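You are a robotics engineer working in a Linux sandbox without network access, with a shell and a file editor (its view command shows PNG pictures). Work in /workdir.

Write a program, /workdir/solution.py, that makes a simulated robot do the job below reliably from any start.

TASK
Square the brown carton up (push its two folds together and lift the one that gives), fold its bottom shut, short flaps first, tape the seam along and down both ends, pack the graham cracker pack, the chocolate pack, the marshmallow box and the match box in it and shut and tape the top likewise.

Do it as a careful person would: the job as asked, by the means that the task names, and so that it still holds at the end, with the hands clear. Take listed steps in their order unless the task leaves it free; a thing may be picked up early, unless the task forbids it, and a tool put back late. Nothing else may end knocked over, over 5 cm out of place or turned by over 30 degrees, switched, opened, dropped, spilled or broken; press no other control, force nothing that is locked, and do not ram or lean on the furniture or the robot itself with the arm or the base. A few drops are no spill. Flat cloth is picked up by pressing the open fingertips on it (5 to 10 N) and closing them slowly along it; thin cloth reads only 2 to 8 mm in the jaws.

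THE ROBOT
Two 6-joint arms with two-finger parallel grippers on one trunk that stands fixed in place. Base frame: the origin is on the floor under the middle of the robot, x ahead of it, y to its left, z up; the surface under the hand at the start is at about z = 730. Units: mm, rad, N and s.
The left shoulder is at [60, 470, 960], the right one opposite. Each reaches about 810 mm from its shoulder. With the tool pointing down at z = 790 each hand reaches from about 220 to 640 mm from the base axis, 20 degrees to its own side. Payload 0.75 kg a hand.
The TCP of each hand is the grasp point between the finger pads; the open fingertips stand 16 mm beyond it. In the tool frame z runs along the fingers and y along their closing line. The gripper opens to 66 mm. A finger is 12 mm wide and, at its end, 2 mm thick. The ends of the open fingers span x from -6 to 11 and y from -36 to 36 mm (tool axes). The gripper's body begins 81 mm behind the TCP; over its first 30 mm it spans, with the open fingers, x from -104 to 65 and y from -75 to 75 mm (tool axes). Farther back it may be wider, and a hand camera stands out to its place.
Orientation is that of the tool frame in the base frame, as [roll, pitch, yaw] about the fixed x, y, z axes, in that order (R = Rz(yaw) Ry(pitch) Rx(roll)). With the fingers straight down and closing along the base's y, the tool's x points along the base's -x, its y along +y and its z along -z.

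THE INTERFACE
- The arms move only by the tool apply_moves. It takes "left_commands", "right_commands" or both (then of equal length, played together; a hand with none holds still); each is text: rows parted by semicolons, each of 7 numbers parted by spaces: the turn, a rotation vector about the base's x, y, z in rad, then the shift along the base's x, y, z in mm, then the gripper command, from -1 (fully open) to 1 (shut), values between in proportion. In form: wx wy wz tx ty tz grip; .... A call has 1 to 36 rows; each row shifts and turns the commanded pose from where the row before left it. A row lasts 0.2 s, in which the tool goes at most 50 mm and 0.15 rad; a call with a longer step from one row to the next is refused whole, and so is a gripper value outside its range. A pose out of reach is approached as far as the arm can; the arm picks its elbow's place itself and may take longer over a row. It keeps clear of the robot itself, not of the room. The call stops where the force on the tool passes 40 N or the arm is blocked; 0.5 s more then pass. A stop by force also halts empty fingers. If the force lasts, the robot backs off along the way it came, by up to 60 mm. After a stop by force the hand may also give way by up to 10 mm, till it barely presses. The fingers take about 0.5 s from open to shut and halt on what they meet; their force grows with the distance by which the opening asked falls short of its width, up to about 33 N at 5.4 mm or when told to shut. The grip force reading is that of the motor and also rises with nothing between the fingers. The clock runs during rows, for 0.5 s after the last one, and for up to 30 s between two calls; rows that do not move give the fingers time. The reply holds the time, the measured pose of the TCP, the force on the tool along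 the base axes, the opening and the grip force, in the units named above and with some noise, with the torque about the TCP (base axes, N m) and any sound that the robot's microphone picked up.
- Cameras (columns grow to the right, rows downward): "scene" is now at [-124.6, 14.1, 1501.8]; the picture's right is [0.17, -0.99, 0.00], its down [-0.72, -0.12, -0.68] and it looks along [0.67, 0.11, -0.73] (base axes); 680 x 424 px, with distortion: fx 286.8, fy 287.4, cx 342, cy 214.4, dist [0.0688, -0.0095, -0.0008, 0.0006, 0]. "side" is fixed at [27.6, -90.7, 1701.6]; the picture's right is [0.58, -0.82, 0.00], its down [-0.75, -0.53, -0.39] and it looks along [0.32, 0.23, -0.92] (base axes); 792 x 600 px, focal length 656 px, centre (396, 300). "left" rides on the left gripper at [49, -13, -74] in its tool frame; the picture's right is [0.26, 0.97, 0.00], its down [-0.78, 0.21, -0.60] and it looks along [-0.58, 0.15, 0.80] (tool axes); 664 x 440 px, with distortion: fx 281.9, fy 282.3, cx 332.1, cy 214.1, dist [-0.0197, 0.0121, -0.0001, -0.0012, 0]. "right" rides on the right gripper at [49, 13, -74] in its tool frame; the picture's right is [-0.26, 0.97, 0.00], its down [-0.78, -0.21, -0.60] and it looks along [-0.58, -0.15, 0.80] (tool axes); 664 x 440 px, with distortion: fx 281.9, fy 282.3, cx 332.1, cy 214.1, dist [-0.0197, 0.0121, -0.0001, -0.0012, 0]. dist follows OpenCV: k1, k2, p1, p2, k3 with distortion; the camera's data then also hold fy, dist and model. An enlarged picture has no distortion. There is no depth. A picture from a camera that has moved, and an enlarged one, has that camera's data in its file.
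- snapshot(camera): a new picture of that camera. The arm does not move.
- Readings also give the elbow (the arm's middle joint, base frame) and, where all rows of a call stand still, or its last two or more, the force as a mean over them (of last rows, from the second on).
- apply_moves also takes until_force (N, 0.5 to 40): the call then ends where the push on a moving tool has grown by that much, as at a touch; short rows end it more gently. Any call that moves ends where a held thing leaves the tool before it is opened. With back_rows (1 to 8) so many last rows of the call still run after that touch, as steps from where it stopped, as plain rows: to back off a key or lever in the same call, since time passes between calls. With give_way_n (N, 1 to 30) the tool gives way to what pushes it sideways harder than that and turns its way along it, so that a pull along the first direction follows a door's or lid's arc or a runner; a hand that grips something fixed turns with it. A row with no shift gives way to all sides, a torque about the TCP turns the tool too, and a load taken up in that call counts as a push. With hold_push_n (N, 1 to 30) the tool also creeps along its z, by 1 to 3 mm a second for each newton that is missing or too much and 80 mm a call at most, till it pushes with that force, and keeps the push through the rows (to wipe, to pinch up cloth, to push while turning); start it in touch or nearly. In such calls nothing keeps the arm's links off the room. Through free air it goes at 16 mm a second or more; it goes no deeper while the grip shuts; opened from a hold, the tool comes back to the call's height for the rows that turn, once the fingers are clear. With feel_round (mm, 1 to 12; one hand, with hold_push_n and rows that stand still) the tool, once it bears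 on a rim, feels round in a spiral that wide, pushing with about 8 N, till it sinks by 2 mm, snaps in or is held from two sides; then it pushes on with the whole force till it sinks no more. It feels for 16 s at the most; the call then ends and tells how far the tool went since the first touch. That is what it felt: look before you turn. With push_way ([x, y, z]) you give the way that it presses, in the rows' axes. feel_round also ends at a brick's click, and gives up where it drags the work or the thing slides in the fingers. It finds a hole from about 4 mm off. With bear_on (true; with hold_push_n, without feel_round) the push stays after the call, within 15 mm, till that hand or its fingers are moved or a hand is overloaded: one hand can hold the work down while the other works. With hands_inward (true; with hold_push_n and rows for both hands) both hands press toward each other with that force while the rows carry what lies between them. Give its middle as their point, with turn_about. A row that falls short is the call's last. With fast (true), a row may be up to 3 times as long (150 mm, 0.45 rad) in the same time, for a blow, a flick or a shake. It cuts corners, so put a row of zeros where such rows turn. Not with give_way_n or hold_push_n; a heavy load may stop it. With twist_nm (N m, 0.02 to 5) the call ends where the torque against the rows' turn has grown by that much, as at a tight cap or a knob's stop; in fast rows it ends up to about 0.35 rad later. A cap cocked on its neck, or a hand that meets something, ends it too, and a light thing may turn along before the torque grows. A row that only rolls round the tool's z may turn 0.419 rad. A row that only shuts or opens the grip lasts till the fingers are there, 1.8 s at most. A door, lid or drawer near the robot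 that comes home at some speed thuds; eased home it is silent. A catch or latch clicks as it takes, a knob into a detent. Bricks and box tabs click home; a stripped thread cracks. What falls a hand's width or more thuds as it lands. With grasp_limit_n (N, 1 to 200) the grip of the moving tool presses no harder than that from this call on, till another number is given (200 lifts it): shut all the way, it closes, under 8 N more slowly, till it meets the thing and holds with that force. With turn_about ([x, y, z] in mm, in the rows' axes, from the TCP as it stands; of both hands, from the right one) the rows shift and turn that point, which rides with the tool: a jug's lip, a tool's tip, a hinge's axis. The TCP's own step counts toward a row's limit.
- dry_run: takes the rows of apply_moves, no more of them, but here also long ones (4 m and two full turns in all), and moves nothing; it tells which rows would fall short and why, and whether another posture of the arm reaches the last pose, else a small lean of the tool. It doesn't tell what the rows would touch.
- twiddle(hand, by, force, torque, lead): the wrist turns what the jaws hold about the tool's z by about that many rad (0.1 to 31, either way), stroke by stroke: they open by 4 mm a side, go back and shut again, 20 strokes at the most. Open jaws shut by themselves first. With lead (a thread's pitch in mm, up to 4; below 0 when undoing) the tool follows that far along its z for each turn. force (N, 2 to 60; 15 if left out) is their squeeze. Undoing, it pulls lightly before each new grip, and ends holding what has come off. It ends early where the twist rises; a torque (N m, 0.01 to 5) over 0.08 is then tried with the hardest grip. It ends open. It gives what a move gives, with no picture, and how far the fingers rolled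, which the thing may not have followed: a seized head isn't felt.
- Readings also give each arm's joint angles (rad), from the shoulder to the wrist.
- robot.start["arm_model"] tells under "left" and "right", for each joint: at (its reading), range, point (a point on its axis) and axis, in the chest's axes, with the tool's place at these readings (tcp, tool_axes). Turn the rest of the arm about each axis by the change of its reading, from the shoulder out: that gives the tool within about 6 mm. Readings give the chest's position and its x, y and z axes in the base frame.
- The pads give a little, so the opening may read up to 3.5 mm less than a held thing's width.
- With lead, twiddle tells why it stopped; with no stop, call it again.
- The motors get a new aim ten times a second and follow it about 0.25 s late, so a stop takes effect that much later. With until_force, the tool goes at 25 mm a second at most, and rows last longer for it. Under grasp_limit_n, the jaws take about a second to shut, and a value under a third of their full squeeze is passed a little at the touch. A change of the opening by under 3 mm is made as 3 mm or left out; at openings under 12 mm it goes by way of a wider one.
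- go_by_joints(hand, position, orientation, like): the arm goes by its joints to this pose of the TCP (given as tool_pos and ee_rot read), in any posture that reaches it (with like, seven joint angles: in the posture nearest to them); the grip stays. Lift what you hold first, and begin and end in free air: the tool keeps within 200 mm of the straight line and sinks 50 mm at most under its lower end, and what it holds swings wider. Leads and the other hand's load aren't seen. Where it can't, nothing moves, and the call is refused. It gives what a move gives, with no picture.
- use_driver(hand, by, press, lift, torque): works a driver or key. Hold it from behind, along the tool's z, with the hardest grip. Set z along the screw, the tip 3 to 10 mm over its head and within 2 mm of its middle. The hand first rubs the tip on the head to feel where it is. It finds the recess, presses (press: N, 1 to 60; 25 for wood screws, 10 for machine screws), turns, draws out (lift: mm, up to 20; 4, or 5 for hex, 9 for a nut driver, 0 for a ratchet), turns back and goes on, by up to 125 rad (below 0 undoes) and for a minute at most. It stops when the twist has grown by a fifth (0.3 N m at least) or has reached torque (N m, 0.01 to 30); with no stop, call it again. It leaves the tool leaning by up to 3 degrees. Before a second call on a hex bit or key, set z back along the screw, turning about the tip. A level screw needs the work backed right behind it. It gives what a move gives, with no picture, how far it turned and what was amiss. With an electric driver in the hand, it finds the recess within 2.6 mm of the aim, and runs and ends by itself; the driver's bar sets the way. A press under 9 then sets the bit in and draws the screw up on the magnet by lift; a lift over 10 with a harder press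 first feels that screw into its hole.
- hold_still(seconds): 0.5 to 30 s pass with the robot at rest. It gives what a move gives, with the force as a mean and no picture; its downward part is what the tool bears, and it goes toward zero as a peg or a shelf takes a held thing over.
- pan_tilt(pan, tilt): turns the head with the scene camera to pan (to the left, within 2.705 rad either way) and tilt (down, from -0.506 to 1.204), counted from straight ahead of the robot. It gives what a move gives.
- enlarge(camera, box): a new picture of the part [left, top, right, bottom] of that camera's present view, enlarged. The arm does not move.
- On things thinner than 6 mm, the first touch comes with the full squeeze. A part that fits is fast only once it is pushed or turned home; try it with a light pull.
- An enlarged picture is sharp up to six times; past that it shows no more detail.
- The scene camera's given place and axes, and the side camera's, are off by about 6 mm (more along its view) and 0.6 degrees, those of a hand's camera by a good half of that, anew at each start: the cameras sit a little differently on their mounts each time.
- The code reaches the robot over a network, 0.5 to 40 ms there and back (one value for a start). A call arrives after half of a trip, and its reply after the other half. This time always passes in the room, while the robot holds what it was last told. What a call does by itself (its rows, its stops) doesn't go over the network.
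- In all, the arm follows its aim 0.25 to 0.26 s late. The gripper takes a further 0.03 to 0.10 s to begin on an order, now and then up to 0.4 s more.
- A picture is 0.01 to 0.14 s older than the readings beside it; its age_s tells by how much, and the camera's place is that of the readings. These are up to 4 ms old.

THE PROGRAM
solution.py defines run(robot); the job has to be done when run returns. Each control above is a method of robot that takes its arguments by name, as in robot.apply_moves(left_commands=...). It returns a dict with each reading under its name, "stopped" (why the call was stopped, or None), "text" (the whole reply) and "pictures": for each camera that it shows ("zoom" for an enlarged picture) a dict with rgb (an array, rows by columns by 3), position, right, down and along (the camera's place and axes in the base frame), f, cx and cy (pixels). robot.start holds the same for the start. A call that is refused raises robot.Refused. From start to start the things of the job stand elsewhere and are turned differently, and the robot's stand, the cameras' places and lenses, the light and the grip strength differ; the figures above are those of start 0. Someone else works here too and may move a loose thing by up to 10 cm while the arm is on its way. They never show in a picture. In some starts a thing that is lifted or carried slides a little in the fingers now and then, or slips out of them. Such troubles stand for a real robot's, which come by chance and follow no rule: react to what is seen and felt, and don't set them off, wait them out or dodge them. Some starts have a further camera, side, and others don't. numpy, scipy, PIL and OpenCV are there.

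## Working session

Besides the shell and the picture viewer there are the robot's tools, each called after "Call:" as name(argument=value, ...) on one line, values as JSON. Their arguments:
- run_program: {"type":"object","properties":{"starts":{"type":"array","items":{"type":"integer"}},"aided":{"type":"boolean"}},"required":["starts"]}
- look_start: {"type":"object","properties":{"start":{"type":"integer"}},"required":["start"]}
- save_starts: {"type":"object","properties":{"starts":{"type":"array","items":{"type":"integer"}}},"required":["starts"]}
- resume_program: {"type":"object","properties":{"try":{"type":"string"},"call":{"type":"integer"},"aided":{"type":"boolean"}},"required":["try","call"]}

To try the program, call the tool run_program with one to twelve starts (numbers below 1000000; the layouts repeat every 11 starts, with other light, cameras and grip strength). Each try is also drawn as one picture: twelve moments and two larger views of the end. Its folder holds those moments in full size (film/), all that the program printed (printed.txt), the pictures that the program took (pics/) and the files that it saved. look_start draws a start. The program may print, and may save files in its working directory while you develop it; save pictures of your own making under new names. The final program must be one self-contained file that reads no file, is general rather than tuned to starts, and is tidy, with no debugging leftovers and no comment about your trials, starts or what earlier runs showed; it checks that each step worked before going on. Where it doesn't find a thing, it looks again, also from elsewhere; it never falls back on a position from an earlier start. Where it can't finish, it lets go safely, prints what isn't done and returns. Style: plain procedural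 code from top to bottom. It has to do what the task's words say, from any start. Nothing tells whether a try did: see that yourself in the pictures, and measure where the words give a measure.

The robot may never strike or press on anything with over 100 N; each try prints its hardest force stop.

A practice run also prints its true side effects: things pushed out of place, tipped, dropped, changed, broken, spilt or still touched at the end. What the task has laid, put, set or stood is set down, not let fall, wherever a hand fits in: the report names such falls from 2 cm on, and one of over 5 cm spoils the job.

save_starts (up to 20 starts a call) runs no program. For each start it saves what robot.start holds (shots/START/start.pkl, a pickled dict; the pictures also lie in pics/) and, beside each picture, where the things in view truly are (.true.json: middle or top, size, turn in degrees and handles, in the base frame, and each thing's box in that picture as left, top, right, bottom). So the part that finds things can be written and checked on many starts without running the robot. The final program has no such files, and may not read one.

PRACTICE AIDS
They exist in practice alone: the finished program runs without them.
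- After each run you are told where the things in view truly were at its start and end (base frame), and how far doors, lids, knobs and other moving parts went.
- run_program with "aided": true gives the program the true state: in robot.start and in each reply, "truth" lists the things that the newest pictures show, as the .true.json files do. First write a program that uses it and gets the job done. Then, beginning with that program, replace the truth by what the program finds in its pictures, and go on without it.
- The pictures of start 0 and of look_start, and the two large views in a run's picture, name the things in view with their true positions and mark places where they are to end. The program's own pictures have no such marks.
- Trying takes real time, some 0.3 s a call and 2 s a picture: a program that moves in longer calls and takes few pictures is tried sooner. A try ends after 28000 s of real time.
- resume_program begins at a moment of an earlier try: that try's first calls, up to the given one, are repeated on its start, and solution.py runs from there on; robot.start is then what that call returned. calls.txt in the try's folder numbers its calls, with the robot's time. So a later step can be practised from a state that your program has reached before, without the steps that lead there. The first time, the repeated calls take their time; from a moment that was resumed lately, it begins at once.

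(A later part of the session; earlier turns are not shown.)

Call:
run_program(starts=[16,17,19,20,22,23,24,25,26,27,29,32], aided=true)

```text
start 16: the program ran to its end; ended at 244 s after 163 calls; force stops 0; side effects: none; picture: runs/098_start16/film.png
truly, at the start (base frame, mm): brown carton middle [420.0, 32.0, 732.0], turned -80.0 degrees; graham cracker pack middle [233.0, 279.0, 750.0], turned -79.0 degrees; brown carton inside top [376.0, 24.0, 813.0], turned -80.0 degrees; chocolate pack middle [334.0, 307.0, 743.0], turned -88.0 degrees; marshmallow box middle [490.0, 386.0, 751.0], turned -136.0 degrees; match box middle [454.0, 224.0, 743.0], turned 7.0 degrees; brown carton left bottom flap middle [328.0, 51.0, 738.0], turned to 0.0 degrees (shut 90.0, open 0.0); brown carton front bottom flap middle [330.0, 15.0, 732.0], turned to 0.0 degrees (shut 90.0, open 0.0); brown carton left wall middle [414.0, 66.0, 738.0], turned to 2.0 degrees (shut 90.0, open 0.0); brown carton back bottom flap middle [359.0, -142.0, 741.0], turned to 0.0 degrees (shut 90.0, open 0.0); brown carton back wall middle [449.0, -125.0, 741.0], turned to 178.0 degrees (shut 90.0, open 0.0); brown carton left top flap middle [500.0, 82.0, 738.0], turned to 0.0 degrees (shut 90.0, open 0.0); brown carton front top flap middle [510.0, 49.0, 732.0], turned to 0.0 degrees (shut 90.0, open 0.0); brown carton back top flap middle [539.0, -109.0, 741.0], turned to 0.0 degrees (shut 90.0, open 0.0); red tape gun middle [438.0, -366.0, 759.0], turned 33.0 degrees
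truly, at the end (base frame, mm): brown carton middle [420.0, 32.0, 732.0], turned -80.0 degrees; graham cracker pack middle [229.0, 277.0, 750.0], turned -82.0 degrees; brown carton inside top [376.0, 24.0, 813.0], turned -80.0 degrees; chocolate pack middle [334.0, 307.0, 743.0], turned -88.0 degrees; marshmallow box middle [490.0, 386.0, 751.0], turned -136.0 degrees; match box middle [454.0, 224.0, 743.0], turned 7.0 degrees; brown carton left bottom flap middle [328.0, 51.0, 738.0], turned to 0.0 degrees (shut 90.0, open 0.0); brown carton left wall middle [414.0, 66.0, 738.0], turned to 2.0 degrees (shut 90.0, open 0.0); brown carton front bottom flap middle [330.0, 15.0, 732.0], turned to 0.0 degrees (shut 90.0, open 0.0); brown carton left top flap middle [500.0, 82.0, 738.0], turned to 0.0 degrees (shut 90.0, open 0.0); brown carton front top flap middle [510.0, 49.0, 732.0], turned to 0.0 degrees (shut 90.0, open 0.0); red tape gun middle [475.0, -448.0, 759.0], turned 56.0 degrees; brown carton back bottom flap middle [359.0, -142.0, 741.0], turned to 0.0 degrees (shut 90.0, open 0.0)
truly, parts that move: brown carton left bottom flap turns from 90 (shut) to 0 (open) degrees: 0 at the start, 0 to 0 on the way, 0 at the end; brown carton front bottom flap turns from 90 (shut) to 0 (open) degrees: 0 at the start, 0 to 0 on the way, 0 at the end; brown carton left wall turns from 90 (shut) to 0 (open) degrees: 2 at the start, 2 to 2 on the way, 2 at the end; brown carton back bottom flap turns from 90 (shut) to 0 (open) degrees: 0 at the start, 0 to 0 on the way, 0 at the end; brown carton back wall turns from 90 (shut) to 0 (open) degrees: 178 at the start, 178 to 178 on the way, 178 at the end; brown carton left top flap turns from 90 (shut) to 0 (open) degrees: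 0 at the start, 0 to 0 on the way, 0 at the end; brown carton front top flap turns from 90 (shut) to 0 (open) degrees: 0 at the start, 0 to 0 on the way, 0 at the end; brown carton back top flap turns from 90 (shut) to 0 (open) degrees: 0 at the start, 0 to 0 on the way, 0 at the end
Trying again, as the graham cracker pack did not get to its place.
Trying again, as a thing is not where it was.
Trying again, as a thing is not where it was.

start 17: the program ran to its end; ended at 1356 s after 801 calls; force stops 0; side effects: none; picture: runs/098_start17/film.png
truly, at the start (base frame, mm): brown carton middle [388.0, 40.0, 732.0], turned -88.0 degrees; graham cracker pack middle [253.0, 255.0, 750.0], turned -87.0 degrees; brown carton inside top [344.0, 39.0, 813.0], turned -88.0 degrees; chocolate pack middle [344.0, 247.0, 743.0], turned -94.0 degrees; marshmallow box middle [470.0, 338.0, 751.0], turned -94.0 degrees; match box middle [576.0, 254.0, 743.0], turned 98.0 degrees; brown carton front bottom flap middle [297.0, 38.0, 732.0], turned to 0.0 degrees (shut 90.0, open 0.0); brown carton left bottom flap middle [300.0, 73.0, 738.0], turned to 0.0 degrees (shut 90.0, open 0.0); brown carton left wall middle [387.0, 75.0, 738.0], turned to 2.0 degrees (shut 90.0, open 0.0); brown carton back bottom flap middle [302.0, -122.0, 741.0], turned to 0.0 degrees (shut 90.0, open 0.0); brown carton back wall middle [393.0, -120.0, 741.0], turned to 178.0 degrees (shut 90.0, open 0.0); brown carton left top flap middle [475.0, 78.0, 738.0], turned to 0.0 degrees (shut 90.0, open 0.0); brown carton front top flap middle [480.0, 43.0, 732.0], turned to 0.0 degrees (shut 90.0, open 0.0); brown carton back top flap middle [484.0, -117.0, 741.0], turned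 to 0.0 degrees (shut 90.0, open 0.0); red tape gun middle [417.0, -351.0, 759.0], turned 33.0 degrees
truly, at the end (base frame, mm): brown carton middle [416.0, -40.0, 782.0], turned -12.0 degrees; graham cracker pack middle [401.0, -128.0, 753.0], turned -102.0 degrees; brown carton inside top [399.0, -120.0, 738.0], turned -12.0 degrees; chocolate pack middle [337.0, -97.0, 750.0], turned -104.0 degrees; marshmallow box middle [400.0, -126.0, 794.0], turned -103.0 degrees; match box middle [468.0, -138.0, 750.0], turned 77.0 degrees; red tape gun middle [416.0, -350.0, 759.0], turned 32.0 degrees; brown carton back wall middle [384.0, -200.0, 782.0], turned to 91.1 degrees (shut 90.0, open 0.0); brown carton back top flap middle [393.0, -161.0, 833.0], turned to 90.3 degrees (shut 90.0, open 0.0)
truly, parts that move: brown carton front bottom flap turns from 90 (shut) to 0 (open) degrees: 0 at the start, 0 to 90.3 on the way, 90 at the end; brown carton left bottom flap turns from 90 (shut) to 0 (open) degrees: 0 at the start, 0 to 144 on the way, 89.7 at the end; brown carton left wall turns from 90 (shut) to 0 (open) degrees: 2 at the start, 2 to 135 on the way, 88.9 at the end; brown carton back bottom flap turns from 90 (shut) to 0 (open) degrees: 0 at the start, -14.8 to 90.3 on the way, 90 at the end; brown carton back wall turns from 90 (shut) to 0 (open) degrees: 178 at the start, 45 to 178 on the way, 91.1 at the end; brown carton left top flap turns from 90 (shut) to 0 (open) degrees: 0 at the start, 0 to 143 on the way, 90 at the end; brown carton front top flap turns from 90 (shut) to 0 (open) degrees: 0 at the start, -91.2 to 90.3 on the way, 90.3 at the end; brown carton back top flap turns from 90 (shut) to 0 (open) degrees: 0 at the start, -93.3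 to 90.3 on the way, 90.3 at the end

start 19: the program ran to its end; ended at 1660 s after 988 calls; force stops 0; side effects: none; picture: runs/098_start19/film.png
truly, at the start (base frame, mm): brown carton middle [370.0, 19.0, 732.0], turned -68.0 degrees; graham cracker pack middle [284.0, 259.0, 750.0], turned -86.0 degrees; brown carton inside top [329.0, 2.0, 813.0], turned -68.0 degrees; chocolate pack middle [372.0, 323.0, 743.0], turned -87.0 degrees; marshmallow box middle [504.0, 303.0, 751.0], turned -97.0 degrees; match box middle [601.0, 321.0, 743.0], turned -47.0 degrees; brown carton left wall middle [357.0, 51.0, 738.0], turned to 2.0 degrees (shut 90.0, open 0.0); brown carton left bottom flap middle [276.0, 18.0, 738.0], turned to 0.0 degrees (shut 90.0, open 0.0); brown carton front bottom flap middle [286.0, -16.0, 732.0], turned to 0.0 degrees (shut 90.0, open 0.0); brown carton left top flap middle [438.0, 85.0, 738.0], turned to 0.0 degrees (shut 90.0, open 0.0); brown carton back wall middle [431.0, -129.0, 741.0], turned to 178.0 degrees (shut 90.0, open 0.0); brown carton front top flap middle [455.0, 54.0, 732.0], turned to 0.0 degrees (shut 90.0, open 0.0); brown carton back bottom flap middle [347.0, -164.0, 741.0], turned to 0.0 degrees (shut 90.0, open 0.0); brown carton back top flap middle [516.0, -94.0, 741.0], turned to 0.0 degrees (shut 90.0, open 0.0); leaflet middle [756.0, -81.0, 863.0], turned -103.0 degrees
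truly, at the end (base frame, mm): brown carton middle [421.0, -41.0, 782.0], turned -11.0 degrees; graham cracker pack middle [406.0, -119.0, 753.0], turned -102.0 degrees; chocolate pack middle [339.0, -108.0, 750.0], turned -101.0 degrees; marshmallow box middle [409.0, -120.0, 794.0], turned -101.0 degrees; match box middle [476.0, -134.0, 750.0], turned -103.0 degrees; red tape gun middle [415.0, -387.0, 759.0], turned -8.0 degrees; brown carton back wall middle [390.0, -202.0, 782.0], turned to 90.5 degrees (shut 90.0, open 0.0); brown carton back top flap middle [398.0, -162.0, 833.0], turned to 90.3 degrees (shut 90.0, open 0.0)
truly, parts that move: brown carton left wall turns from 90 (shut) to 0 (open) degrees: 2 at the start, 2 to 135 on the way, 89.5 at the end; brown carton left bottom flap turns from 90 (shut) to 0 (open) degrees: 0 at the start, 0 to 143.6 on the way, 89.7 at the end; brown carton front bottom flap turns from 90 (shut) to 0 (open) degrees: 0 at the start, 0 to 90.3 on the way, 90 at the end; brown carton left top flap turns from 90 (shut) to 0 (open) degrees: 0 at the start, 0 to 143 on the way, 90 at the end; brown carton back wall turns from 90 (shut) to 0 (open) degrees: 178 at the start, 45 to 178 on the way, 90.5 at the end; brown carton front top flap turns from 90 (shut) to 0 (open) degrees: 0 at the start, -93.1 to 90.3 on the way, 90.3 at the end; brown carton back bottom flap turns from 90 (shut) to 0 (open) degrees: 0 at the start, -14.9 to 90.3 on the way, 90 at the end; brown carton back top flap turns from 90 (shut) to 0 (open) degrees: 0 at the start, -91.2 to 90.3 on the way, 90.3 at the end
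Trying again, as the long flaps jam.
Trying again, as the long flaps jam.
Trying again, as a thing is not where it was.
Trying again, as a thing is not where it was.

start 20: the program ran to its end; ended at 1377 s after 843 calls; force stops 0; side effects: none; picture: runs/098_start20/film.png
truly, at the start (base frame, mm): brown carton middle [338.0, 14.0, 732.0], turned -93.0 degrees; graham cracker pack middle [296.0, 313.0, 750.0], turned 79.0 degrees; brown carton inside top [294.0, 17.0, 813.0], turned -93.0 degrees; chocolate pack middle [377.0, 244.0, 743.0], turned -89.0 degrees; marshmallow box middle [545.0, 270.0, 751.0], turned -63.0 degrees; match box middle [540.0, 73.0, 743.0], turned 76.0 degrees; brown carton left wall middle [340.0, 49.0, 738.0], turned to 2.0 degrees (shut 90.0, open 0.0); brown carton back wall middle [329.0, -146.0, 741.0], turned to 178.0 degrees (shut 90.0, open 0.0); brown carton front top flap middle [430.0, 9.0, 732.0], turned to 0.0 degrees (shut 90.0, open 0.0); brown carton left top flap middle [428.0, 44.0, 738.0], turned to 0.0 degrees (shut 90.0, open 0.0); brown carton back top flap middle [420.0, -151.0, 741.0], turned to 0.0 degrees (shut 90.0, open 0.0); brown carton front bottom flap middle [247.0, 19.0, 732.0], turned to 0.0 degrees (shut 90.0, open 0.0); brown carton left bottom flap middle [253.0, 54.0, 738.0], turned to 0.0 degrees (shut 90.0, open 0.0); brown carton back bottom flap middle [238.0, -140.0, 741.0], turned to 0.0 degrees (shut 90.0, open 0.0); brown carton right top flap middle [414.0, -186.0, 735.0], turned to -0.0 degrees (shut 90.0, open 0.0); leaflet middle [708.0, -164.0, 863.0], turned -90.0 degrees
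truly, at the end (base frame, mm): brown carton middle [415.0, -38.0, 782.0], turned -12.0 degrees; graham cracker pack middle [401.0, -121.0, 753.0], turned 80.0 degrees; brown carton inside top [398.0, -118.0, 738.0], turned -12.0 degrees; chocolate pack middle [335.0, -101.0, 750.0], turned -102.0 degrees; marshmallow box middle [401.0, -115.0, 794.0], turned -102.0 degrees; match box middle [469.0, -140.0, 750.0], turned 78.0 degrees; red tape gun middle [509.0, -470.0, 759.0], turned 8.0 degrees; brown carton back wall middle [383.0, -199.0, 782.0], turned to 90.7 degrees (shut 90.0, open 0.0); brown carton back top flap middle [391.0, -159.0, 833.0], turned to 90.3 degrees (shut 90.0, open 0.0)
truly, parts that move: brown carton left wall turns from 90 (shut) to 0 (open) degrees: 2 at the start, 2 to 135 on the way, 89.3 at the end; brown carton back wall turns from 90 (shut) to 0 (open) degrees: 178 at the start, 45 to 178 on the way, 90.7 at the end; brown carton front top flap turns from 90 (shut) to 0 (open) degrees: 0 at the start, -92.7 to 90.3 on the way, 90.3 at the end; brown carton left top flap turns from 90 (shut) to 0 (open) degrees: 0 at the start, 0 to 142.8 on the way, 90 at the end; brown carton back top flap turns from 90 (shut) to 0 (open) degrees: 0 at the start, -92.5 to 90.3 on the way, 90.3 at the end; brown carton front bottom flap turns from 90 (shut) to 0 (open) degrees: 0 at the start, 0 to 90.3 on the way, 90 at the end; brown carton left bottom flap turns from 90 (shut) to 0 (open) degrees: 0 at the start, 0 to 143.8 on the way, 89.7 at the end; brown carton back bottom flap turns from 90 (shut) to 0 (open) degrees: 0 at the start, -14.6 to 90.3 on the way, 90 at the end
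Trying again, as a thing is not where it was.

start 22: the program ran to its end; ended at 1495 s after 902 calls; force stops 0; side effects: none; picture: runs/098_start22/film.png
truly, at the start (base frame, mm): graham cracker pack middle [295.0, 337.0, 750.0], turned -72.0 degrees; brown carton inside top [340.0, -26.0, 813.0], turned -94.0 degrees; chocolate pack middle [383.0, 172.0, 743.0], turned -79.0 degrees; marshmallow box middle [476.0, 308.0, 751.0], turned -150.0 degrees; match box middle [539.0, 140.0, 743.0], turned 140.0 degrees; brown carton left bottom flap middle [299.0, 12.0, 738.0], turned to 0.0 degrees (shut 90.0, open 0.0); brown carton front bottom flap middle [293.0, -23.0, 732.0], turned to 0.0 degrees (shut 90.0, open 0.0); brown carton left wall middle [386.0, 6.0, 738.0], turned to 2.0 degrees (shut 90.0, open 0.0); brown carton back bottom flap middle [282.0, -182.0, 741.0], turned to 0.0 degrees (shut 90.0, open 0.0); brown carton back wall middle [373.0, -188.0, 741.0], turned to 178.0 degrees (shut 90.0, open 0.0); brown carton right bottom flap middle [283.0, -217.0, 735.0], turned to -0.0 degrees (shut 90.0, open 0.0); brown carton left top flap middle [474.0, 0.0, 738.0], turned to 0.0 degrees (shut 90.0, open 0.0); brown carton front top flap middle [475.0, -35.0, 732.0], turned to 0.0 degrees (shut 90.0, open 0.0); brown carton right wall middle [371.0, -224.0, 735.0], turned to 2.0 degrees (shut 90.0, open 0.0); brown carton back top flap middle [464.0, -195.0, 741.0], turned to 0.0 degrees (shut 90.0, open 0.0); brown carton right top flap middle [458.0, -229.0, 735.0], turned to -0.0 degrees (shut 90.0, open 0.0)
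truly, at the end (base frame, mm): graham cracker pack middle [396.0, -127.0, 753.0], turned -103.0 degrees; brown carton inside top [394.0, -121.0, 738.0], turned -13.0 degrees; chocolate pack middle [331.0, -105.0, 750.0], turned -102.0 degrees; marshmallow box middle [399.0, -118.0, 794.0], turned 76.0 degrees; match box middle [467.0, -134.0, 750.0], turned 78.0 degrees; red tape gun middle [474.0, -446.0, 759.0], turned 15.0 degrees; brown carton back wall middle [378.0, -202.0, 782.0], turned to 91.1 degrees (shut 90.0, open 0.0); brown carton back top flap middle [388.0, -162.0, 833.0], turned to 90.3 degrees (shut 90.0, open 0.0)
truly, parts that move: brown carton left bottom flap turns from 90 (shut) to 0 (open) degrees: 0 at the start, 0 to 143.6 on the way, 89.7 at the end; brown carton front bottom flap turns from 90 (shut) to 0 (open) degrees: 0 at the start, 0 to 90.3 on the way, 90 at the end; brown carton left wall turns from 90 (shut) to 0 (open) degrees: 2 at the start, 2 to 135 on the way, 88.9 at the end; brown carton back bottom flap turns from 90 (shut) to 0 (open) degrees: 0 at the start, -14.7 to 90.3 on the way, 90 at the end; brown carton back wall turns from 90 (shut) to 0 (open) degrees: 178 at the start, 45 to 178 on the way, 91.1 at the end; brown carton right bottom flap turns from 90 (shut) to 0 (open) degrees: -0 at the start, -0 to 142.8 on the way, 89.7 at the end; brown carton left top flap turns from 90 (shut) to 0 (open) degrees: 0 at the start, 0 to 142.9 on the way, 90 at the end; brown carton front top flap turns from 90 (shut) to 0 (open) degrees: 0 at the start, -92 to 90.3 on the way, 90.3 at the end
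Trying again, as the fingers missed their grip.
Trying again, as a thing is not where it was.

start 23: the program ran to its end; ended at 1355 s after 800 calls; force stops 0; side effects: none; picture: runs/098_start23/film.png
truly, at the start (base frame, mm): brown carton middle [377.0, 23.0, 732.0], turned -57.0 degrees; graham cracker pack middle [358.0, 307.0, 750.0], turned 100.0 degrees; brown carton inside top [339.0, -1.0, 813.0], turned -57.0 degrees; chocolate pack middle [549.0, 248.0, 743.0], turned -86.0 degrees; marshmallow box middle [448.0, 300.0, 751.0], turned -83.0 degrees; match box middle [658.0, 205.0, 743.0], turned 140.0 degrees; brown carton left bottom flap middle [284.0, 5.0, 738.0], turned to 0.0 degrees (shut 90.0, open 0.0); brown carton front bottom flap middle [300.0, -26.0, 732.0], turned to 0.0 degrees (shut 90.0, open 0.0); brown carton left wall middle [358.0, 53.0, 738.0], turned to 2.0 degrees (shut 90.0, open 0.0); brown carton back bottom flap middle [387.0, -161.0, 741.0], turned to 0.0 degrees (shut 90.0, open 0.0); brown carton back wall middle [463.0, -111.0, 741.0], turned to 178.0 degrees (shut 90.0, open 0.0); brown carton left top flap middle [431.0, 100.0, 738.0], turned to 0.0 degrees (shut 90.0, open 0.0); brown carton front top flap middle [453.0, 73.0, 732.0], turned to 0.0 degrees (shut 90.0, open 0.0); brown carton back top flap middle [540.0, -62.0, 741.0], turned to 0.0 degrees (shut 90.0, open 0.0); red tape gun middle [410.0, -370.0, 759.0], turned 13.0 degrees
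truly, at the end (base frame, mm): brown carton middle [410.0, -42.0, 782.0], turned -10.0 degrees; graham cracker pack middle [399.0, -121.0, 753.0], turned 81.0 degrees; brown carton inside top [397.0, -123.0, 738.0], turned -10.0 degrees; chocolate pack middle [332.0, -105.0, 750.0], turned -100.0 degrees; marshmallow box middle [398.0, -123.0, 794.0], turned -99.0 degrees; match box middle [467.0, -133.0, 750.0], turned 80.0 degrees; red tape gun middle [409.0, -368.0, 759.0], turned 14.0 degrees; brown carton back wall middle [384.0, -204.0, 782.0], turned to 90.5 degrees (shut 90.0, open 0.0); brown carton back top flap middle [391.0, -164.0, 833.0], turned to 90.3 degrees (shut 90.0, open 0.0)
truly, parts that move: brown carton left bottom flap turns from 90 (shut) to 0 (open) degrees: 0 at the start, 0 to 143.9 on the way, 89.7 at the end; brown carton front bottom flap turns from 90 (shut) to 0 (open) degrees: 0 at the start, -0.1 to 90.3 on the way, 90 at the end; brown carton left wall turns from 90 (shut) to 0 (open) degrees: 2 at the start, 2 to 135 on the way, 89.5 at the end; brown carton back bottom flap turns from 90 (shut) to 0 (open) degrees: 0 at the start, -14.5 to 90.3 on the way, 90 at the end; brown carton back wall turns from 90 (shut) to 0 (open) degrees: 178 at the start, 45 to 178 on the way, 90.5 at the end; brown carton left top flap turns from 90 (shut) to 0 (open) degrees: 0 at the start, 0 to 143 on the way, 90 at the end; brown carton front top flap turns from 90 (shut) to 0 (open) degrees: 0 at the start, -90.7 to 90.3 on the way, 90.3 at the end; brown carton back top flap turns from 90 (shut) to 0 (open) degrees: 0 at the start, -94.5 to 90.3 on the way, 90.3 at the end

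start 24: the program ran to its end; ended at 364 s after 260 calls; force stops 0; side effects: none; picture: runs/098_start24/film.png
truly, at the start (base frame, mm): brown carton middle [439.0, -80.0, 732.0], turned -119.0 degrees; graham cracker pack middle [489.0, 311.0, 750.0], turned 13.0 degrees; brown carton inside top [400.0, -59.0, 813.0], turned -119.0 degrees; chocolate pack middle [403.0, 165.0, 743.0], turned -96.0 degrees; marshmallow box middle [642.0, 262.0, 751.0], turned 76.0 degrees; match box middle [525.0, 90.0, 743.0], turned -6.0 degrees; brown carton front bottom flap middle [359.0, -36.0, 732.0], turned to 0.0 degrees (shut 90.0, open 0.0); brown carton back bottom flap middle [283.0, -177.0, 741.0], turned to 0.0 degrees (shut 90.0, open 0.0); brown carton left bottom flap middle [379.0, -7.0, 738.0], turned to 0.0 degrees (shut 90.0, open 0.0); brown carton right bottom flap middle [269.0, -210.0, 735.0], turned to -0.0 degrees (shut 90.0, open 0.0); brown carton back wall middle [363.0, -221.0, 741.0], turned to 178.0 degrees (shut 90.0, open 0.0); brown carton left wall middle [456.0, -49.0, 738.0], turned to 2.0 degrees (shut 90.0, open 0.0); brown carton front top flap middle [519.0, -124.0, 732.0], turned to 0.0 degrees (shut 90.0, open 0.0); brown carton left top flap middle [533.0, -91.0, 738.0], turned to 0.0 degrees (shut 90.0, open 0.0); brown carton back top flap middle [443.0, -264.0, 741.0], turned to 0.0 degrees (shut 90.0, open 0.0); red tape gun middle [464.0, -404.0, 759.0], turned 14.0 degrees
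truly, at the end (base frame, mm): brown carton middle [439.0, -80.0, 732.0], turned -119.0 degrees; graham cracker pack middle [489.0, 311.0, 750.0], turned 13.0 degrees; brown carton inside top [400.0, -59.0, 813.0], turned -119.0 degrees; chocolate pack middle [342.0, 233.0, 743.0], turned -90.0 degrees; marshmallow box middle [716.0, 241.0, 751.0], turned 76.0 degrees; match box middle [560.0, 191.0, 743.0], turned 1.0 degrees; leaflet middle [726.0, -72.0, 863.0], turned -96.0 degrees; brown carton left wall middle [456.0, -49.0, 738.0], turned to 2.0 degrees (shut 90.0, open 0.0); brown carton left top flap middle [533.0, -91.0, 738.0], turned to 0.0 degrees (shut 90.0, open 0.0); brown carton left bottom flap middle [379.0, -7.0, 738.0], turned to 0.0 degrees (shut 90.0, open 0.0); red tape gun middle [473.0, -456.0, 759.0], turned 56.0 degrees; brown carton front top flap middle [519.0, -124.0, 732.0], turned to 0.0 degrees (shut 90.0, open 0.0); brown carton front bottom flap middle [359.0, -36.0, 732.0], turned to 0.0 degrees (shut 90.0, open 0.0); brown carton right top flap middle [423.0, -293.0, 735.0], turned to -0.0 degrees (shut 90.0, open 0.0); brown carton right wall middle [346.0, -252.0, 735.0], turned to 2.0 degrees (shut 90.0, open 0.0)
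truly, parts that move: brown carton front bottom flap turns from 90 (shut) to 0 (open) degrees: 0 at the start, 0 to 0 on the way, 0 at the end; brown carton back bottom flap turns from 90 (shut) to 0 (open) degrees: 0 at the start, 0 to 0 on the way, 0 at the end; brown carton left bottom flap turns from 90 (shut) to 0 (open) degrees: 0 at the start, 0 to 0 on the way, 0 at the end; brown carton right bottom flap turns from 90 (shut) to 0 (open) degrees: -0 at the start, -0 to -0 on the way, -0 at the end; brown carton back wall turns from 90 (shut) to 0 (open) degrees: 178 at the start, 178 to 178 on the way, 178 at the end; brown carton left wall turns from 90 (shut) to 0 (open) degrees: 2 at the start, 2 to 2 on the way, 2 at the end; brown carton front top flap turns from 90 (shut) to 0 (open) degrees: 0 at the start, 0 to 0 on the way, 0 at the end; brown carton left top flap turns from 90 (shut) to 0 (open) degrees: 0 at the start, 0 to 0 on the way, 0 at the end
Trying again, as the marshmallow box did not get to its place.
Trying again, as the marshmallow box did not get to its place.
Trying again, as the marshmallow box did not get to its place.

start 25: the program ran to its end; ended at 1356 s after 834 calls; force stops 0; side effects: none; picture: runs/098_start25/film.png
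truly, at the start (base frame, mm): brown carton middle [389.0, -9.0, 732.0], turned -66.0 degrees; graham cracker pack middle [323.0, 296.0, 750.0], turned -99.0 degrees; brown carton inside top [348.0, -27.0, 813.0], turned -66.0 degrees; chocolate pack middle [413.0, 215.0, 743.0], turned -90.0 degrees; marshmallow box middle [534.0, 270.0, 751.0], turned -111.0 degrees; match box middle [585.0, 124.0, 743.0], turned 83.0 degrees; brown carton left bottom flap middle [295.0, -12.0, 738.0], turned to 0.0 degrees (shut 90.0, open 0.0); brown carton front bottom flap middle [305.0, -46.0, 732.0], turned to 0.0 degrees (shut 90.0, open 0.0); brown carton left wall middle [374.0, 23.0, 738.0], turned to 2.0 degrees (shut 90.0, open 0.0); brown carton back bottom flap middle [371.0, -192.0, 741.0], turned to 0.0 degrees (shut 90.0, open 0.0); brown carton left top flap middle [454.0, 59.0, 738.0], turned to 0.0 degrees (shut 90.0, open 0.0); brown carton back wall middle [454.0, -155.0, 741.0], turned to 178.0 degrees (shut 90.0, open 0.0); brown carton front top flap middle [472.0, 29.0, 732.0], turned to 0.0 degrees (shut 90.0, open 0.0); brown carton back top flap middle [538.0, -117.0, 741.0], turned to 0.0 degrees (shut 90.0, open 0.0)
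truly, at the end (base frame, mm): brown carton middle [423.0, -37.0, 782.0], turned -11.0 degrees; graham cracker pack middle [410.0, -120.0, 753.0], turned -100.0 degrees; brown carton inside top [408.0, -117.0, 738.0], turned -11.0 degrees; chocolate pack middle [346.0, -98.0, 750.0], turned -101.0 degrees; marshmallow box middle [411.0, -120.0, 794.0], turned -101.0 degrees; match box middle [478.0, -135.0, 750.0], turned 81.0 degrees; brown carton back wall middle [392.0, -197.0, 782.0], turned to 90.1 degrees (shut 90.0, open 0.0); brown carton back top flap middle [400.0, -157.0, 833.0], turned to 90.3 degrees (shut 90.0, open 0.0)
truly, parts that move: brown carton left bottom flap turns from 90 (shut) to 0 (open) degrees: 0 at the start, 0 to 144.5 on the way, 89.7 at the end; brown carton front bottom flap turns from 90 (shut) to 0 (open) degrees: 0 at the start, 0 to 90.3 on the way, 90 at the end; brown carton left wall turns from 90 (shut) to 0 (open) degrees: 2 at the start, 2 to 135 on the way, 89.9 at the end; brown carton back bottom flap turns from 90 (shut) to 0 (open) degrees: 0 at the start, -14.5 to 90.3 on the way, 90 at the end; brown carton left top flap turns from 90 (shut) to 0 (open) degrees: 0 at the start, 0 to 143 on the way, 90 at the end; brown carton back wall turns from 90 (shut) to 0 (open) degrees: 178 at the start, 45 to 178 on the way, 90.1 at the end; brown carton front top flap turns from 90 (shut) to 0 (open) degrees: 0 at the start, -92.1 to 90.3 on the way, 90.3 at the end; brown carton back top flap turns from 90 (shut) to 0 (open) degrees: 0 at the start, -88.8 to 90.3 on the way, 90.3 at the end

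start 26: the program ran to its end; ended at 1541 s after 938 calls; force stops 0; side effects: none; picture: runs/098_start26/film.png
truly, at the start (base frame, mm): brown carton middle [400.0, -4.0, 732.0], turned -88.0 degrees; graham cracker pack middle [306.0, 280.0, 750.0], turned -117.0 degrees; brown carton inside top [355.0, -5.0, 813.0], turned -88.0 degrees; chocolate pack middle [407.0, 206.0, 743.0], turned -97.0 degrees; marshmallow box middle [530.0, 290.0, 751.0], turned 20.0 degrees; match box middle [576.0, 170.0, 743.0], turned 37.0 degrees; brown carton left bottom flap middle [311.0, 28.0, 738.0], turned to 0.0 degrees (shut 90.0, open 0.0); brown carton front bottom flap middle [309.0, -7.0, 732.0], turned to 0.0 degrees (shut 90.0, open 0.0); brown carton left wall middle [399.0, 31.0, 738.0], turned to 2.0 degrees (shut 90.0, open 0.0); brown carton back bottom flap middle [315.0, -167.0, 741.0], turned to 0.0 degrees (shut 90.0, open 0.0); brown carton back wall middle [406.0, -163.0, 741.0], turned to 178.0 degrees (shut 90.0, open 0.0); brown carton right bottom flap middle [320.0, -202.0, 735.0], turned to -0.0 degrees (shut 90.0, open 0.0); brown carton left top flap middle [486.0, 35.0, 738.0], turned to 0.0 degrees (shut 90.0, open 0.0); brown carton right wall middle [408.0, -199.0, 735.0], turned to 2.0 degrees (shut 90.0, open 0.0); brown carton front top flap middle [491.0, 0.0, 732.0], turned to 0.0 degrees (shut 90.0, open 0.0); brown carton back top flap middle [498.0, -160.0, 741.0], turned to 0.0 degrees (shut 90.0, open 0.0)
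truly, at the end (base frame, mm): brown carton middle [411.0, -38.0, 782.0], turned -10.0 degrees; graham cracker pack middle [400.0, -123.0, 753.0], turned -101.0 degrees; brown carton inside top [397.0, -118.0, 738.0], turned -10.0 degrees; chocolate pack middle [335.0, -100.0, 750.0], turned -102.0 degrees; marshmallow box middle [400.0, -113.0, 794.0], turned -100.0 degrees; match box middle [469.0, -124.0, 750.0], turned -100.0 degrees; red tape gun middle [535.0, -437.0, 759.0], turned -2.0 degrees; brown carton back wall middle [383.0, -199.0, 782.0], turned to 90.0 degrees (shut 90.0, open 0.0); brown carton back top flap middle [390.0, -159.0, 833.0], turned to 90.3 degrees (shut 90.0, open 0.0)
truly, parts that move: brown carton left bottom flap turns from 90 (shut) to 0 (open) degrees: 0 at the start, 0 to 144 on the way, 89.7 at the end; brown carton front bottom flap turns from 90 (shut) to 0 (open) degrees: 0 at the start, -0.3 to 90.3 on the way, 90 at the end; brown carton left wall turns from 90 (shut) to 0 (open) degrees: 2 at the start, 2 to 135 on the way, 90 at the end; brown carton back bottom flap turns from 90 (shut) to 0 (open) degrees: 0 at the start, -14.5 to 90.3 on the way, 90 at the end; brown carton back wall turns from 90 (shut) to 0 (open) degrees: 178 at the start, 45 to 178 on the way, 90 at the end; brown carton right bottom flap turns from 90 (shut) to 0 (open) degrees: -0 at the start, -0 to 142.9 on the way, 89.7 at the end; brown carton left top flap turns from 90 (shut) to 0 (open) degrees: 0 at the start, 0 to 142.8 on the way, 90 at the end; brown carton right wall turns from 90 (shut) to 0 (open) degrees: 2 at the start, 2 to 135 on the way, 90 at the end
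Trying again, as the long flaps jam.
Trying again, as a thing is not where it was.

start 27: the program ran to its end; ended at 1532 s after 879 calls; force stops 0; side effects: none; picture: runs/098_start27/film.png
truly, at the start (base frame, mm): brown carton middle [420.0, 32.0, 732.0], turned -80.0 degrees; graham cracker pack middle [233.0, 279.0, 750.0], turned -79.0 degrees; brown carton inside top [376.0, 24.0, 813.0], turned -80.0 degrees; chocolate pack middle [334.0, 307.0, 743.0], turned -88.0 degrees; marshmallow box middle [490.0, 386.0, 751.0], turned -136.0 degrees; match box middle [454.0, 224.0, 743.0], turned 7.0 degrees; brown carton front bottom flap middle [330.0, 15.0, 732.0], turned to 0.0 degrees (shut 90.0, open 0.0); brown carton left bottom flap middle [328.0, 51.0, 738.0], turned to 0.0 degrees (shut 90.0, open 0.0); brown carton left wall middle [414.0, 66.0, 738.0], turned to 2.0 degrees (shut 90.0, open 0.0); brown carton back bottom flap middle [359.0, -142.0, 741.0], turned to 0.0 degrees (shut 90.0, open 0.0); brown carton back wall middle [449.0, -125.0, 741.0], turned to 178.0 degrees (shut 90.0, open 0.0); brown carton left top flap middle [500.0, 82.0, 738.0], turned to 0.0 degrees (shut 90.0, open 0.0); brown carton front top flap middle [510.0, 49.0, 732.0], turned to 0.0 degrees (shut 90.0, open 0.0); brown carton back top flap middle [539.0, -109.0, 741.0], turned to 0.0 degrees (shut 90.0, open 0.0); red tape gun middle [438.0, -366.0, 759.0], turned 33.0 degrees; leaflet middle [742.0, -72.0, 863.0], turned -95.0 degrees
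truly, at the end (base frame, mm): brown carton middle [417.0, -33.0, 782.0], turned -11.0 degrees; graham cracker pack middle [402.0, -116.0, 753.0], turned -101.0 degrees; chocolate pack middle [337.0, -98.0, 750.0], turned -100.0 degrees; marshmallow box middle [406.0, -116.0, 794.0], turned -101.0 degrees; match box middle [476.0, -126.0, 750.0], turned 80.0 degrees; red tape gun middle [437.0, -366.0, 759.0], turned 33.0 degrees; brown carton back wall middle [388.0, -194.0, 782.0], turned to 90.7 degrees (shut 90.0, open 0.0); brown carton back top flap middle [396.0, -154.0, 833.0], turned to 90.3 degrees (shut 90.0, open 0.0)
truly, parts that move: brown carton front bottom flap turns from 90 (shut) to 0 (open) degrees: 0 at the start, 0 to 90.3 on the way, 90 at the end; brown carton left bottom flap turns from 90 (shut) to 0 (open) degrees: 0 at the start, 0 to 143.8 on the way, 89.7 at the end; brown carton left wall turns from 90 (shut) to 0 (open) degrees: 2 at the start, 2 to 135 on the way, 89.3 at the end; brown carton back bottom flap turns from 90 (shut) to 0 (open) degrees: 0 at the start, -14.5 to 90.3 on the way, 90 at the end; brown carton back wall turns from 90 (shut) to 0 (open) degrees: 178 at the start, 45 to 178 on the way, 90.7 at the end; brown carton left top flap turns from 90 (shut) to 0 (open) degrees: 0 at the start, 0 to 142.9 on the way, 90 at the end; brown carton front top flap turns from 90 (shut) to 0 (open) degrees: 0 at the start, -89.6 to 90.3 on the way, 90.3 at the end; brown carton back top flap turns from 90 (shut) to 0 (open) degrees: 0 at the start, -89.8 to 90.3 on the way, 90.3 at the end
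Taping again, as a part of the seam is bare.

start 29: the program ran to its end; ended at 1339 s after 790 calls; force stops 0; side effects: none; picture: runs/098_start29/film.png
truly, at the start (base frame, mm): brown carton middle [434.0, 16.0, 732.0], turned -99.0 degrees; graham cracker pack middle [288.0, 284.0, 750.0], turned -83.0 degrees; brown carton inside top [390.0, 23.0, 813.0], turned -99.0 degrees; chocolate pack middle [395.0, 224.0, 743.0], turned -94.0 degrees; marshmallow box middle [477.0, 292.0, 751.0], turned 84.0 degrees; match box middle [597.0, 215.0, 743.0], turned 84.0 degrees; brown carton front bottom flap middle [343.0, 31.0, 732.0], turned to 0.0 degrees (shut 90.0, open 0.0); brown carton left bottom flap middle [353.0, 65.0, 738.0], turned to 0.0 degrees (shut 90.0, open 0.0); brown carton back bottom flap middle [318.0, -127.0, 741.0], turned to 0.0 degrees (shut 90.0, open 0.0); brown carton left wall middle [439.0, 51.0, 738.0], turned to 2.0 degrees (shut 90.0, open 0.0); brown carton back wall middle [408.0, -142.0, 741.0], turned to 178.0 degrees (shut 90.0, open 0.0); brown carton left top flap middle [525.0, 37.0, 738.0], turned to 0.0 degrees (shut 90.0, open 0.0); brown carton front top flap middle [524.0, 2.0, 732.0], turned to 0.0 degrees (shut 90.0, open 0.0); brown carton back top flap middle [498.0, -156.0, 741.0], turned to 0.0 degrees (shut 90.0, open 0.0)
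truly, at the end (base frame, mm): brown carton middle [412.0, -42.0, 782.0], turned -11.0 degrees; graham cracker pack middle [398.0, -130.0, 753.0], turned -102.0 degrees; chocolate pack middle [328.0, -116.0, 750.0], turned -100.0 degrees; marshmallow box middle [398.0, -127.0, 794.0], turned 79.0 degrees; match box middle [467.0, -147.0, 750.0], turned 80.0 degrees; red tape gun middle [493.0, -413.0, 759.0], turned 6.0 degrees; brown carton back wall middle [383.0, -203.0, 782.0], turned to 90.8 degrees (shut 90.0, open 0.0); brown carton back top flap middle [391.0, -163.0, 833.0], turned to 90.3 degrees (shut 90.0, open 0.0)
truly, parts that move: brown carton front bottom flap turns from 90 (shut) to 0 (open) degrees: 0 at the start, 0 to 90.3 on the way, 90 at the end; brown carton left bottom flap turns from 90 (shut) to 0 (open) degrees: 0 at the start, 0 to 143.6 on the way, 89.7 at the end; brown carton back bottom flap turns from 90 (shut) to 0 (open) degrees: 0 at the start, -13.7 to 90.3 on the way, 90 at the end; brown carton left wall turns from 90 (shut) to 0 (open) degrees: 2 at the start, 2 to 135 on the way, 89.2 at the end; brown carton back wall turns from 90 (shut) to 0 (open) degrees: 178 at the start, 45 to 178 on the way, 90.8 at the end; brown carton left top flap turns from 90 (shut) to 0 (open) degrees: 0 at the start, 0 to 143.3 on the way, 90 at the end; brown carton front top flap turns from 90 (shut) to 0 (open) degrees: 0 at the start, -89.2 to 90.3 on the way, 90.2 at the end; brown carton back top flap turns from 90 (shut) to 0 (open) degrees: 0 at the start, -89.9 to 90.3 on the way, 90.3 at the end

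start 32: the program ran to its end; ended at 1316 s after 784 calls; force stops 0; side effects: none; picture: runs/098_start32/film.png
truly, at the start (base frame, mm): brown carton middle [460.0, 10.0, 732.0], turned -90.0 degrees; graham cracker pack middle [320.0, 268.0, 750.0], turned 77.0 degrees; brown carton inside top [415.0, 10.0, 813.0], turned -90.0 degrees; chocolate pack middle [426.0, 298.0, 743.0], turned 97.0 degrees; marshmallow box middle [516.0, 245.0, 751.0], turned -89.0 degrees; match box middle [670.0, 260.0, 743.0], turned 36.0 degrees; brown carton front bottom flap middle [369.0, 10.0, 732.0], turned to 0.0 degrees (shut 90.0, open 0.0); brown carton left bottom flap middle [373.0, 45.0, 738.0], turned to 0.0 degrees (shut 90.0, open 0.0); brown carton back bottom flap middle [369.0, -150.0, 741.0], turned to 0.0 degrees (shut 90.0, open 0.0); brown carton left wall middle [460.0, 45.0, 738.0], turned to 2.0 degrees (shut 90.0, open 0.0); brown carton right bottom flap middle [373.0, -185.0, 735.0], turned to -0.0 degrees (shut 90.0, open 0.0); brown carton back wall middle [460.0, -150.0, 741.0], turned to 178.0 degrees (shut 90.0, open 0.0); brown carton left top flap middle [547.0, 45.0, 738.0], turned to 0.0 degrees (shut 90.0, open 0.0); brown carton front top flap middle [551.0, 10.0, 732.0], turned to 0.0 degrees (shut 90.0, open 0.0); brown carton back top flap middle [551.0, -150.0, 741.0], turned to 0.0 degrees (shut 90.0, open 0.0)
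truly, at the end (base frame, mm): brown carton middle [412.0, -41.0, 782.0], turned -12.0 degrees; graham cracker pack middle [399.0, -128.0, 753.0], turned 78.0 degrees; brown carton inside top [395.0, -121.0, 738.0], turned -12.0 degrees; chocolate pack middle [333.0, -108.0, 750.0], turned 76.0 degrees; marshmallow box middle [398.0, -131.0, 794.0], turned -103.0 degrees; match box middle [465.0, -138.0, 750.0], turned -100.0 degrees; red tape gun middle [475.0, -415.0, 759.0], turned 12.0 degrees; brown carton back wall middle [381.0, -201.0, 782.0], turned to 91.0 degrees (shut 90.0, open 0.0); brown carton back top flap middle [389.0, -161.0, 833.0], turned to 90.3 degrees (shut 90.0, open 0.0)
truly, parts that move: brown carton front bottom flap turns from 90 (shut) to 0 (open) degrees: 0 at the start, 0 to 90.3 on the way, 90 at the end; brown carton left bottom flap turns from 90 (shut) to 0 (open) degrees: 0 at the start, 0 to 144.1 on the way, 89.7 at the end; brown carton back bottom flap turns from 90 (shut) to 0 (open) degrees: 0 at the start, -14.5 to 90.3 on the way, 90 at the end; brown carton left wall turns from 90 (shut) to 0 (open) degrees: 2 at the start, 2 to 135 on the way, 89 at the end; brown carton right bottom flap turns from 90 (shut) to 0 (open) degrees: -0 at the start, -0 to 143.1 on the way, 89.7 at the end; brown carton back wall turns from 90 (shut) to 0 (open) degrees: 178 at the start, 45 to 178 on the way, 91 at the end; brown carton left top flap turns from 90 (shut) to 0 (open) degrees: 0 at the start, 0 to 142.8 on the way, 90 at the end; brown carton front top flap turns from 90 (shut) to 0 (open) degrees: 0 at the start, -91 to 90.3 on the way, 90.2 at the end
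```

```bash
cd /workdir; for s in 16 24; do echo "## $s"; sed -n '/make_room/,$p' runs/098_start$s/log.txt | grep -v "locate scene" | cut -c1-220 | tail -42; done
```

```text
## 16
== make_room call 54 t 112.6
   locate right red [ 434.4 -371.1   32.8] [0.4 0.3 0.2] 374 [81.  0.  0.]
   locate right red [ 434.1 -371.5   32.9] [0.4 0.2 0.2] 325 [82.  1.  0.]
   took r tip[ 393.4 -419.5  743.2] err[-0.1 -0.2  0.2] F[-5. -1.  1.] gap21.6
   gun [ 434.1 -371.5   32.9] ([438.0, -366.0, 759.0], 33.0, 0)
   chocolate pack [331.5 307.7  91.7] ([334.0, 307.0, 743.0], -88.0, 0)
   match box [450.8 223.7   4.1] ([454.0, 224.0, 743.0], 7.0, 0)
   graham cracker pack [230.5 280.5 100.3] ([233.0, 279.0, 750.0], -79.0, 0)
   locate left green [231.4 279.1 100.2] [2.  0.4 1.8] 79 [24.  0.  0.]
   locate left green [228.9 279.   97.8] [1.6 0.3 1.5] 130 [38.  0.  0.]
   took l tip[229.8 270.3 749.4] err[-0.2 -0.8  0.5] F[-2.  3.  7.] gap58.2
   to [280. 450.  90.] grip [ 0.   0.3 -1. ]
   STOP stopped in row 4 (left hand): the held thing left the tool; the commanded pose is now the measured one [[-0.7, 0.19, 2.29, -0.26, 0.87, -2.21]]
   TROUBLE Trouble('the graham cracker pack did not get to its place') need:118 < carry:903 < fetch:930
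   T trouble C[420, 32, 732] yaw-80 tilt0 lw=2
   graham cracker pack [227.2 278.4  97.6] ([229.0, 277.0, 750.0], -82.0, 0)
   locate left green [229.1 277.5  99.3] [0.5 0.6 0.8] 123 [28.  0.  0.]
   locate left green [230.1 277.7  99.4] [ 3.6 19.7  9.9] 3 [52.  0.  0.]
   TROUBLE Trouble('a thing is not where it was') need:118 < take:841 < fetch:928
   T trouble C[420, 32, 732] yaw-80 tilt0 lw=2
   graham cracker pack [227.1 278.5  97.6] ([229.0, 277.0, 750.0], -82.0, 0)
   locate left green [225.8 277.3  96.5] [2.4 0.5 2.2] 100 [30.  0.  0.]
   locate left green [224.9 277.2  96.7] [ 6.9 19.9  9.3] 5 [46.  0.  0.]
   TROUBLE Trouble('a thing is not where it was') need:118 < take:841 < fetch:928
   T trouble C[420, 32, 732] yaw-80 tilt0 lw=2
   graham cracker pack [227.1 278.5  97.6] ([229.0, 277.0, 750.0], -82.0, 0)
   locate left green [229.1 277.   99.5] [0.5 0.5 0.6] 109 [28.  0.  0.]
   locate left green [227.5 276.7  99.2] [ 6.8 19.8  9.2] 9 [54.  0.  0.]
FAILED Trouble('a thing is not where it was') need:118 < take:841 < fetch:928 < insist:686 < make_room:940 < <module>:1
   T failed C[420, 32, 732] yaw-80 tilt0 lw=2
## 24
   locate left purple [403.3 164.7  84.1] [0.3 0.3 0.5] 162 [53.  0.  0.]
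   locate left purple [403.7 164.9  84.2] [0.3 0.2 0.4] 142 [54.  0.  0.]
   took l tip[403.7 155.8 742. ] err[ 0.8 -1.1 -0. ] F[-5.  5.  1.] gap49.8
   to [340. 230.  90.] grip [ 0.  0. -1.]
   chocolate pack [343.5 234.1  90.3] ([342.0, 233.0, 743.0], -90.0, 0)
   match box [526.3  90.9 172.2] ([525.0, 90.0, 743.0], -6.0, 0)
   locate left yellow [524.5  90.1 174.1] [0.6 0.5 1. ] 104 [93.  1.  0.]
   locate left yellow [524.5  92.2 174.5] [0.5 0.3 0.6] 134 [91.  0.  0.]
   took l tip[534.8  90.8 744.7] err[ 2.4 -0.6  2.7] F[ 2. -3.  3.] gap47.0
   to [560. 190. 180.] grip [-0.2  0.  -1. ]
   match box [559.3 191.6  -1.7] ([560.0, 191.0, 743.0], 1.0, 0)
   graham cracker pack [490.  312.2  12.6] ([489.0, 311.0, 750.0], 13.0, 0)
   marshmallow box [644.4 263.   76.5] ([642.0, 262.0, 751.0], 76.0, 0)
   locate left pink [640.3 264.3  76.5] [0.4 0.3 0.7] 148 [96.  0.  0.]
   locate left pink [640.2 264.1  76.2] [0.3 0.2 0.4] 196 [95.  0.  0.]
   took l tip[643.2 271.6 750.3] err[ 1.1 -0.3  0.1] F[-9.  2.  2.] gap58.0
   to [460. 230.   0.] grip [ 0.  -0.2 -1. ]
   STOP stopped in row 7 (left hand): the held thing left the tool; the commanded pose is now the measured one [[-0.33, 0.92, 0.84, 0.01, 1.18, 1.5]]
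   TROUBLE Trouble('the marshmallow box did not get to its place') need:118 < carry:903 < fetch:930
   T trouble C[439, -80, 732] yaw-119 tilt0 lw=2
   marshmallow box [646.9 264.   73.1] ([645.0, 262.0, 751.0], 72.0, 0)
   locate left pink [643.5 262.9  72.7] [0.3 0.3 0.5] 172 [95.  0.  0.]
   locate left pink [643.9 262.7  72.5] [0.2 0.2 0.4] 206 [93.  0.  0.]
   took l tip[641.4 252.4 750.2] err[-0.1 -2.6  1.4] F[-5.  2.  2.] gap60.1
   to [600. 410.   0.] grip [ 0.  -0.3 -1. ]
   STOP stopped in row 5 (left hand): the held thing left the tool; the commanded pose is now the measured one [[-0.36, 0.9, 0.94, 0.01, 1.02, -1.62]]
   TROUBLE Trouble('the marshmallow box did not get to its place') need:118 < carry:903 < fetch:930
   T trouble C[439, -80, 732] yaw-119 tilt0 lw=2
   marshmallow box [646.4 261.8  73.7] ([645.0, 260.0, 751.0], 72.0, 0)
   locate left pink [644.4 260.7  72.3] [0.3 0.4 0.6] 165 [95.  0.  0.]
   locate left pink [644.5 260.7  72.2] [0.2 0.2 0.4] 208 [93.  0.  0.]
   took l tip[642.9 252.6 751.9] err[ 0.8 -0.5  3.1] F[-3.  2.  0.] gap59.8
   to [600. 410.   0.] grip [ 0.  -0.3 -1. ]
   STOP stopped in row 4 (left hand): the held thing left the tool; the commanded pose is now the measured one [[-0.36, 0.92, 0.95, 0.02, 1.0, -1.62]]
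   TROUBLE Trouble('the marshmallow box did not get to its place') need:118 < carry:903 < fetch:930
   T trouble C[439, -80, 732] yaw-119 tilt0 lw=2
   marshmallow box [650.4 258.9  72.9] ([648.0, 259.0, 751.0], 73.0, 0)
   locate left pink [647.3 259.2  73.1] [0.3 0.4 0.5] 161 [95.  0.  0.]
   locate left pink [650.8 258.4  72.9] [0.2 0.2 0.4] 200 [93.  0.  0.]
   took l tip[649.3 249.1 748.7] err[ 0.8 -1.7 -0.1] F[-9.  3.  2.] gap0.6
FAILED Trouble('the fingers missed their grip') need:118 < take:851 < fetch:928 < insist:686 < make_room:940 < <module>:1
   T failed C[439, -80, 732] yaw-119 tilt0 lw=2
```

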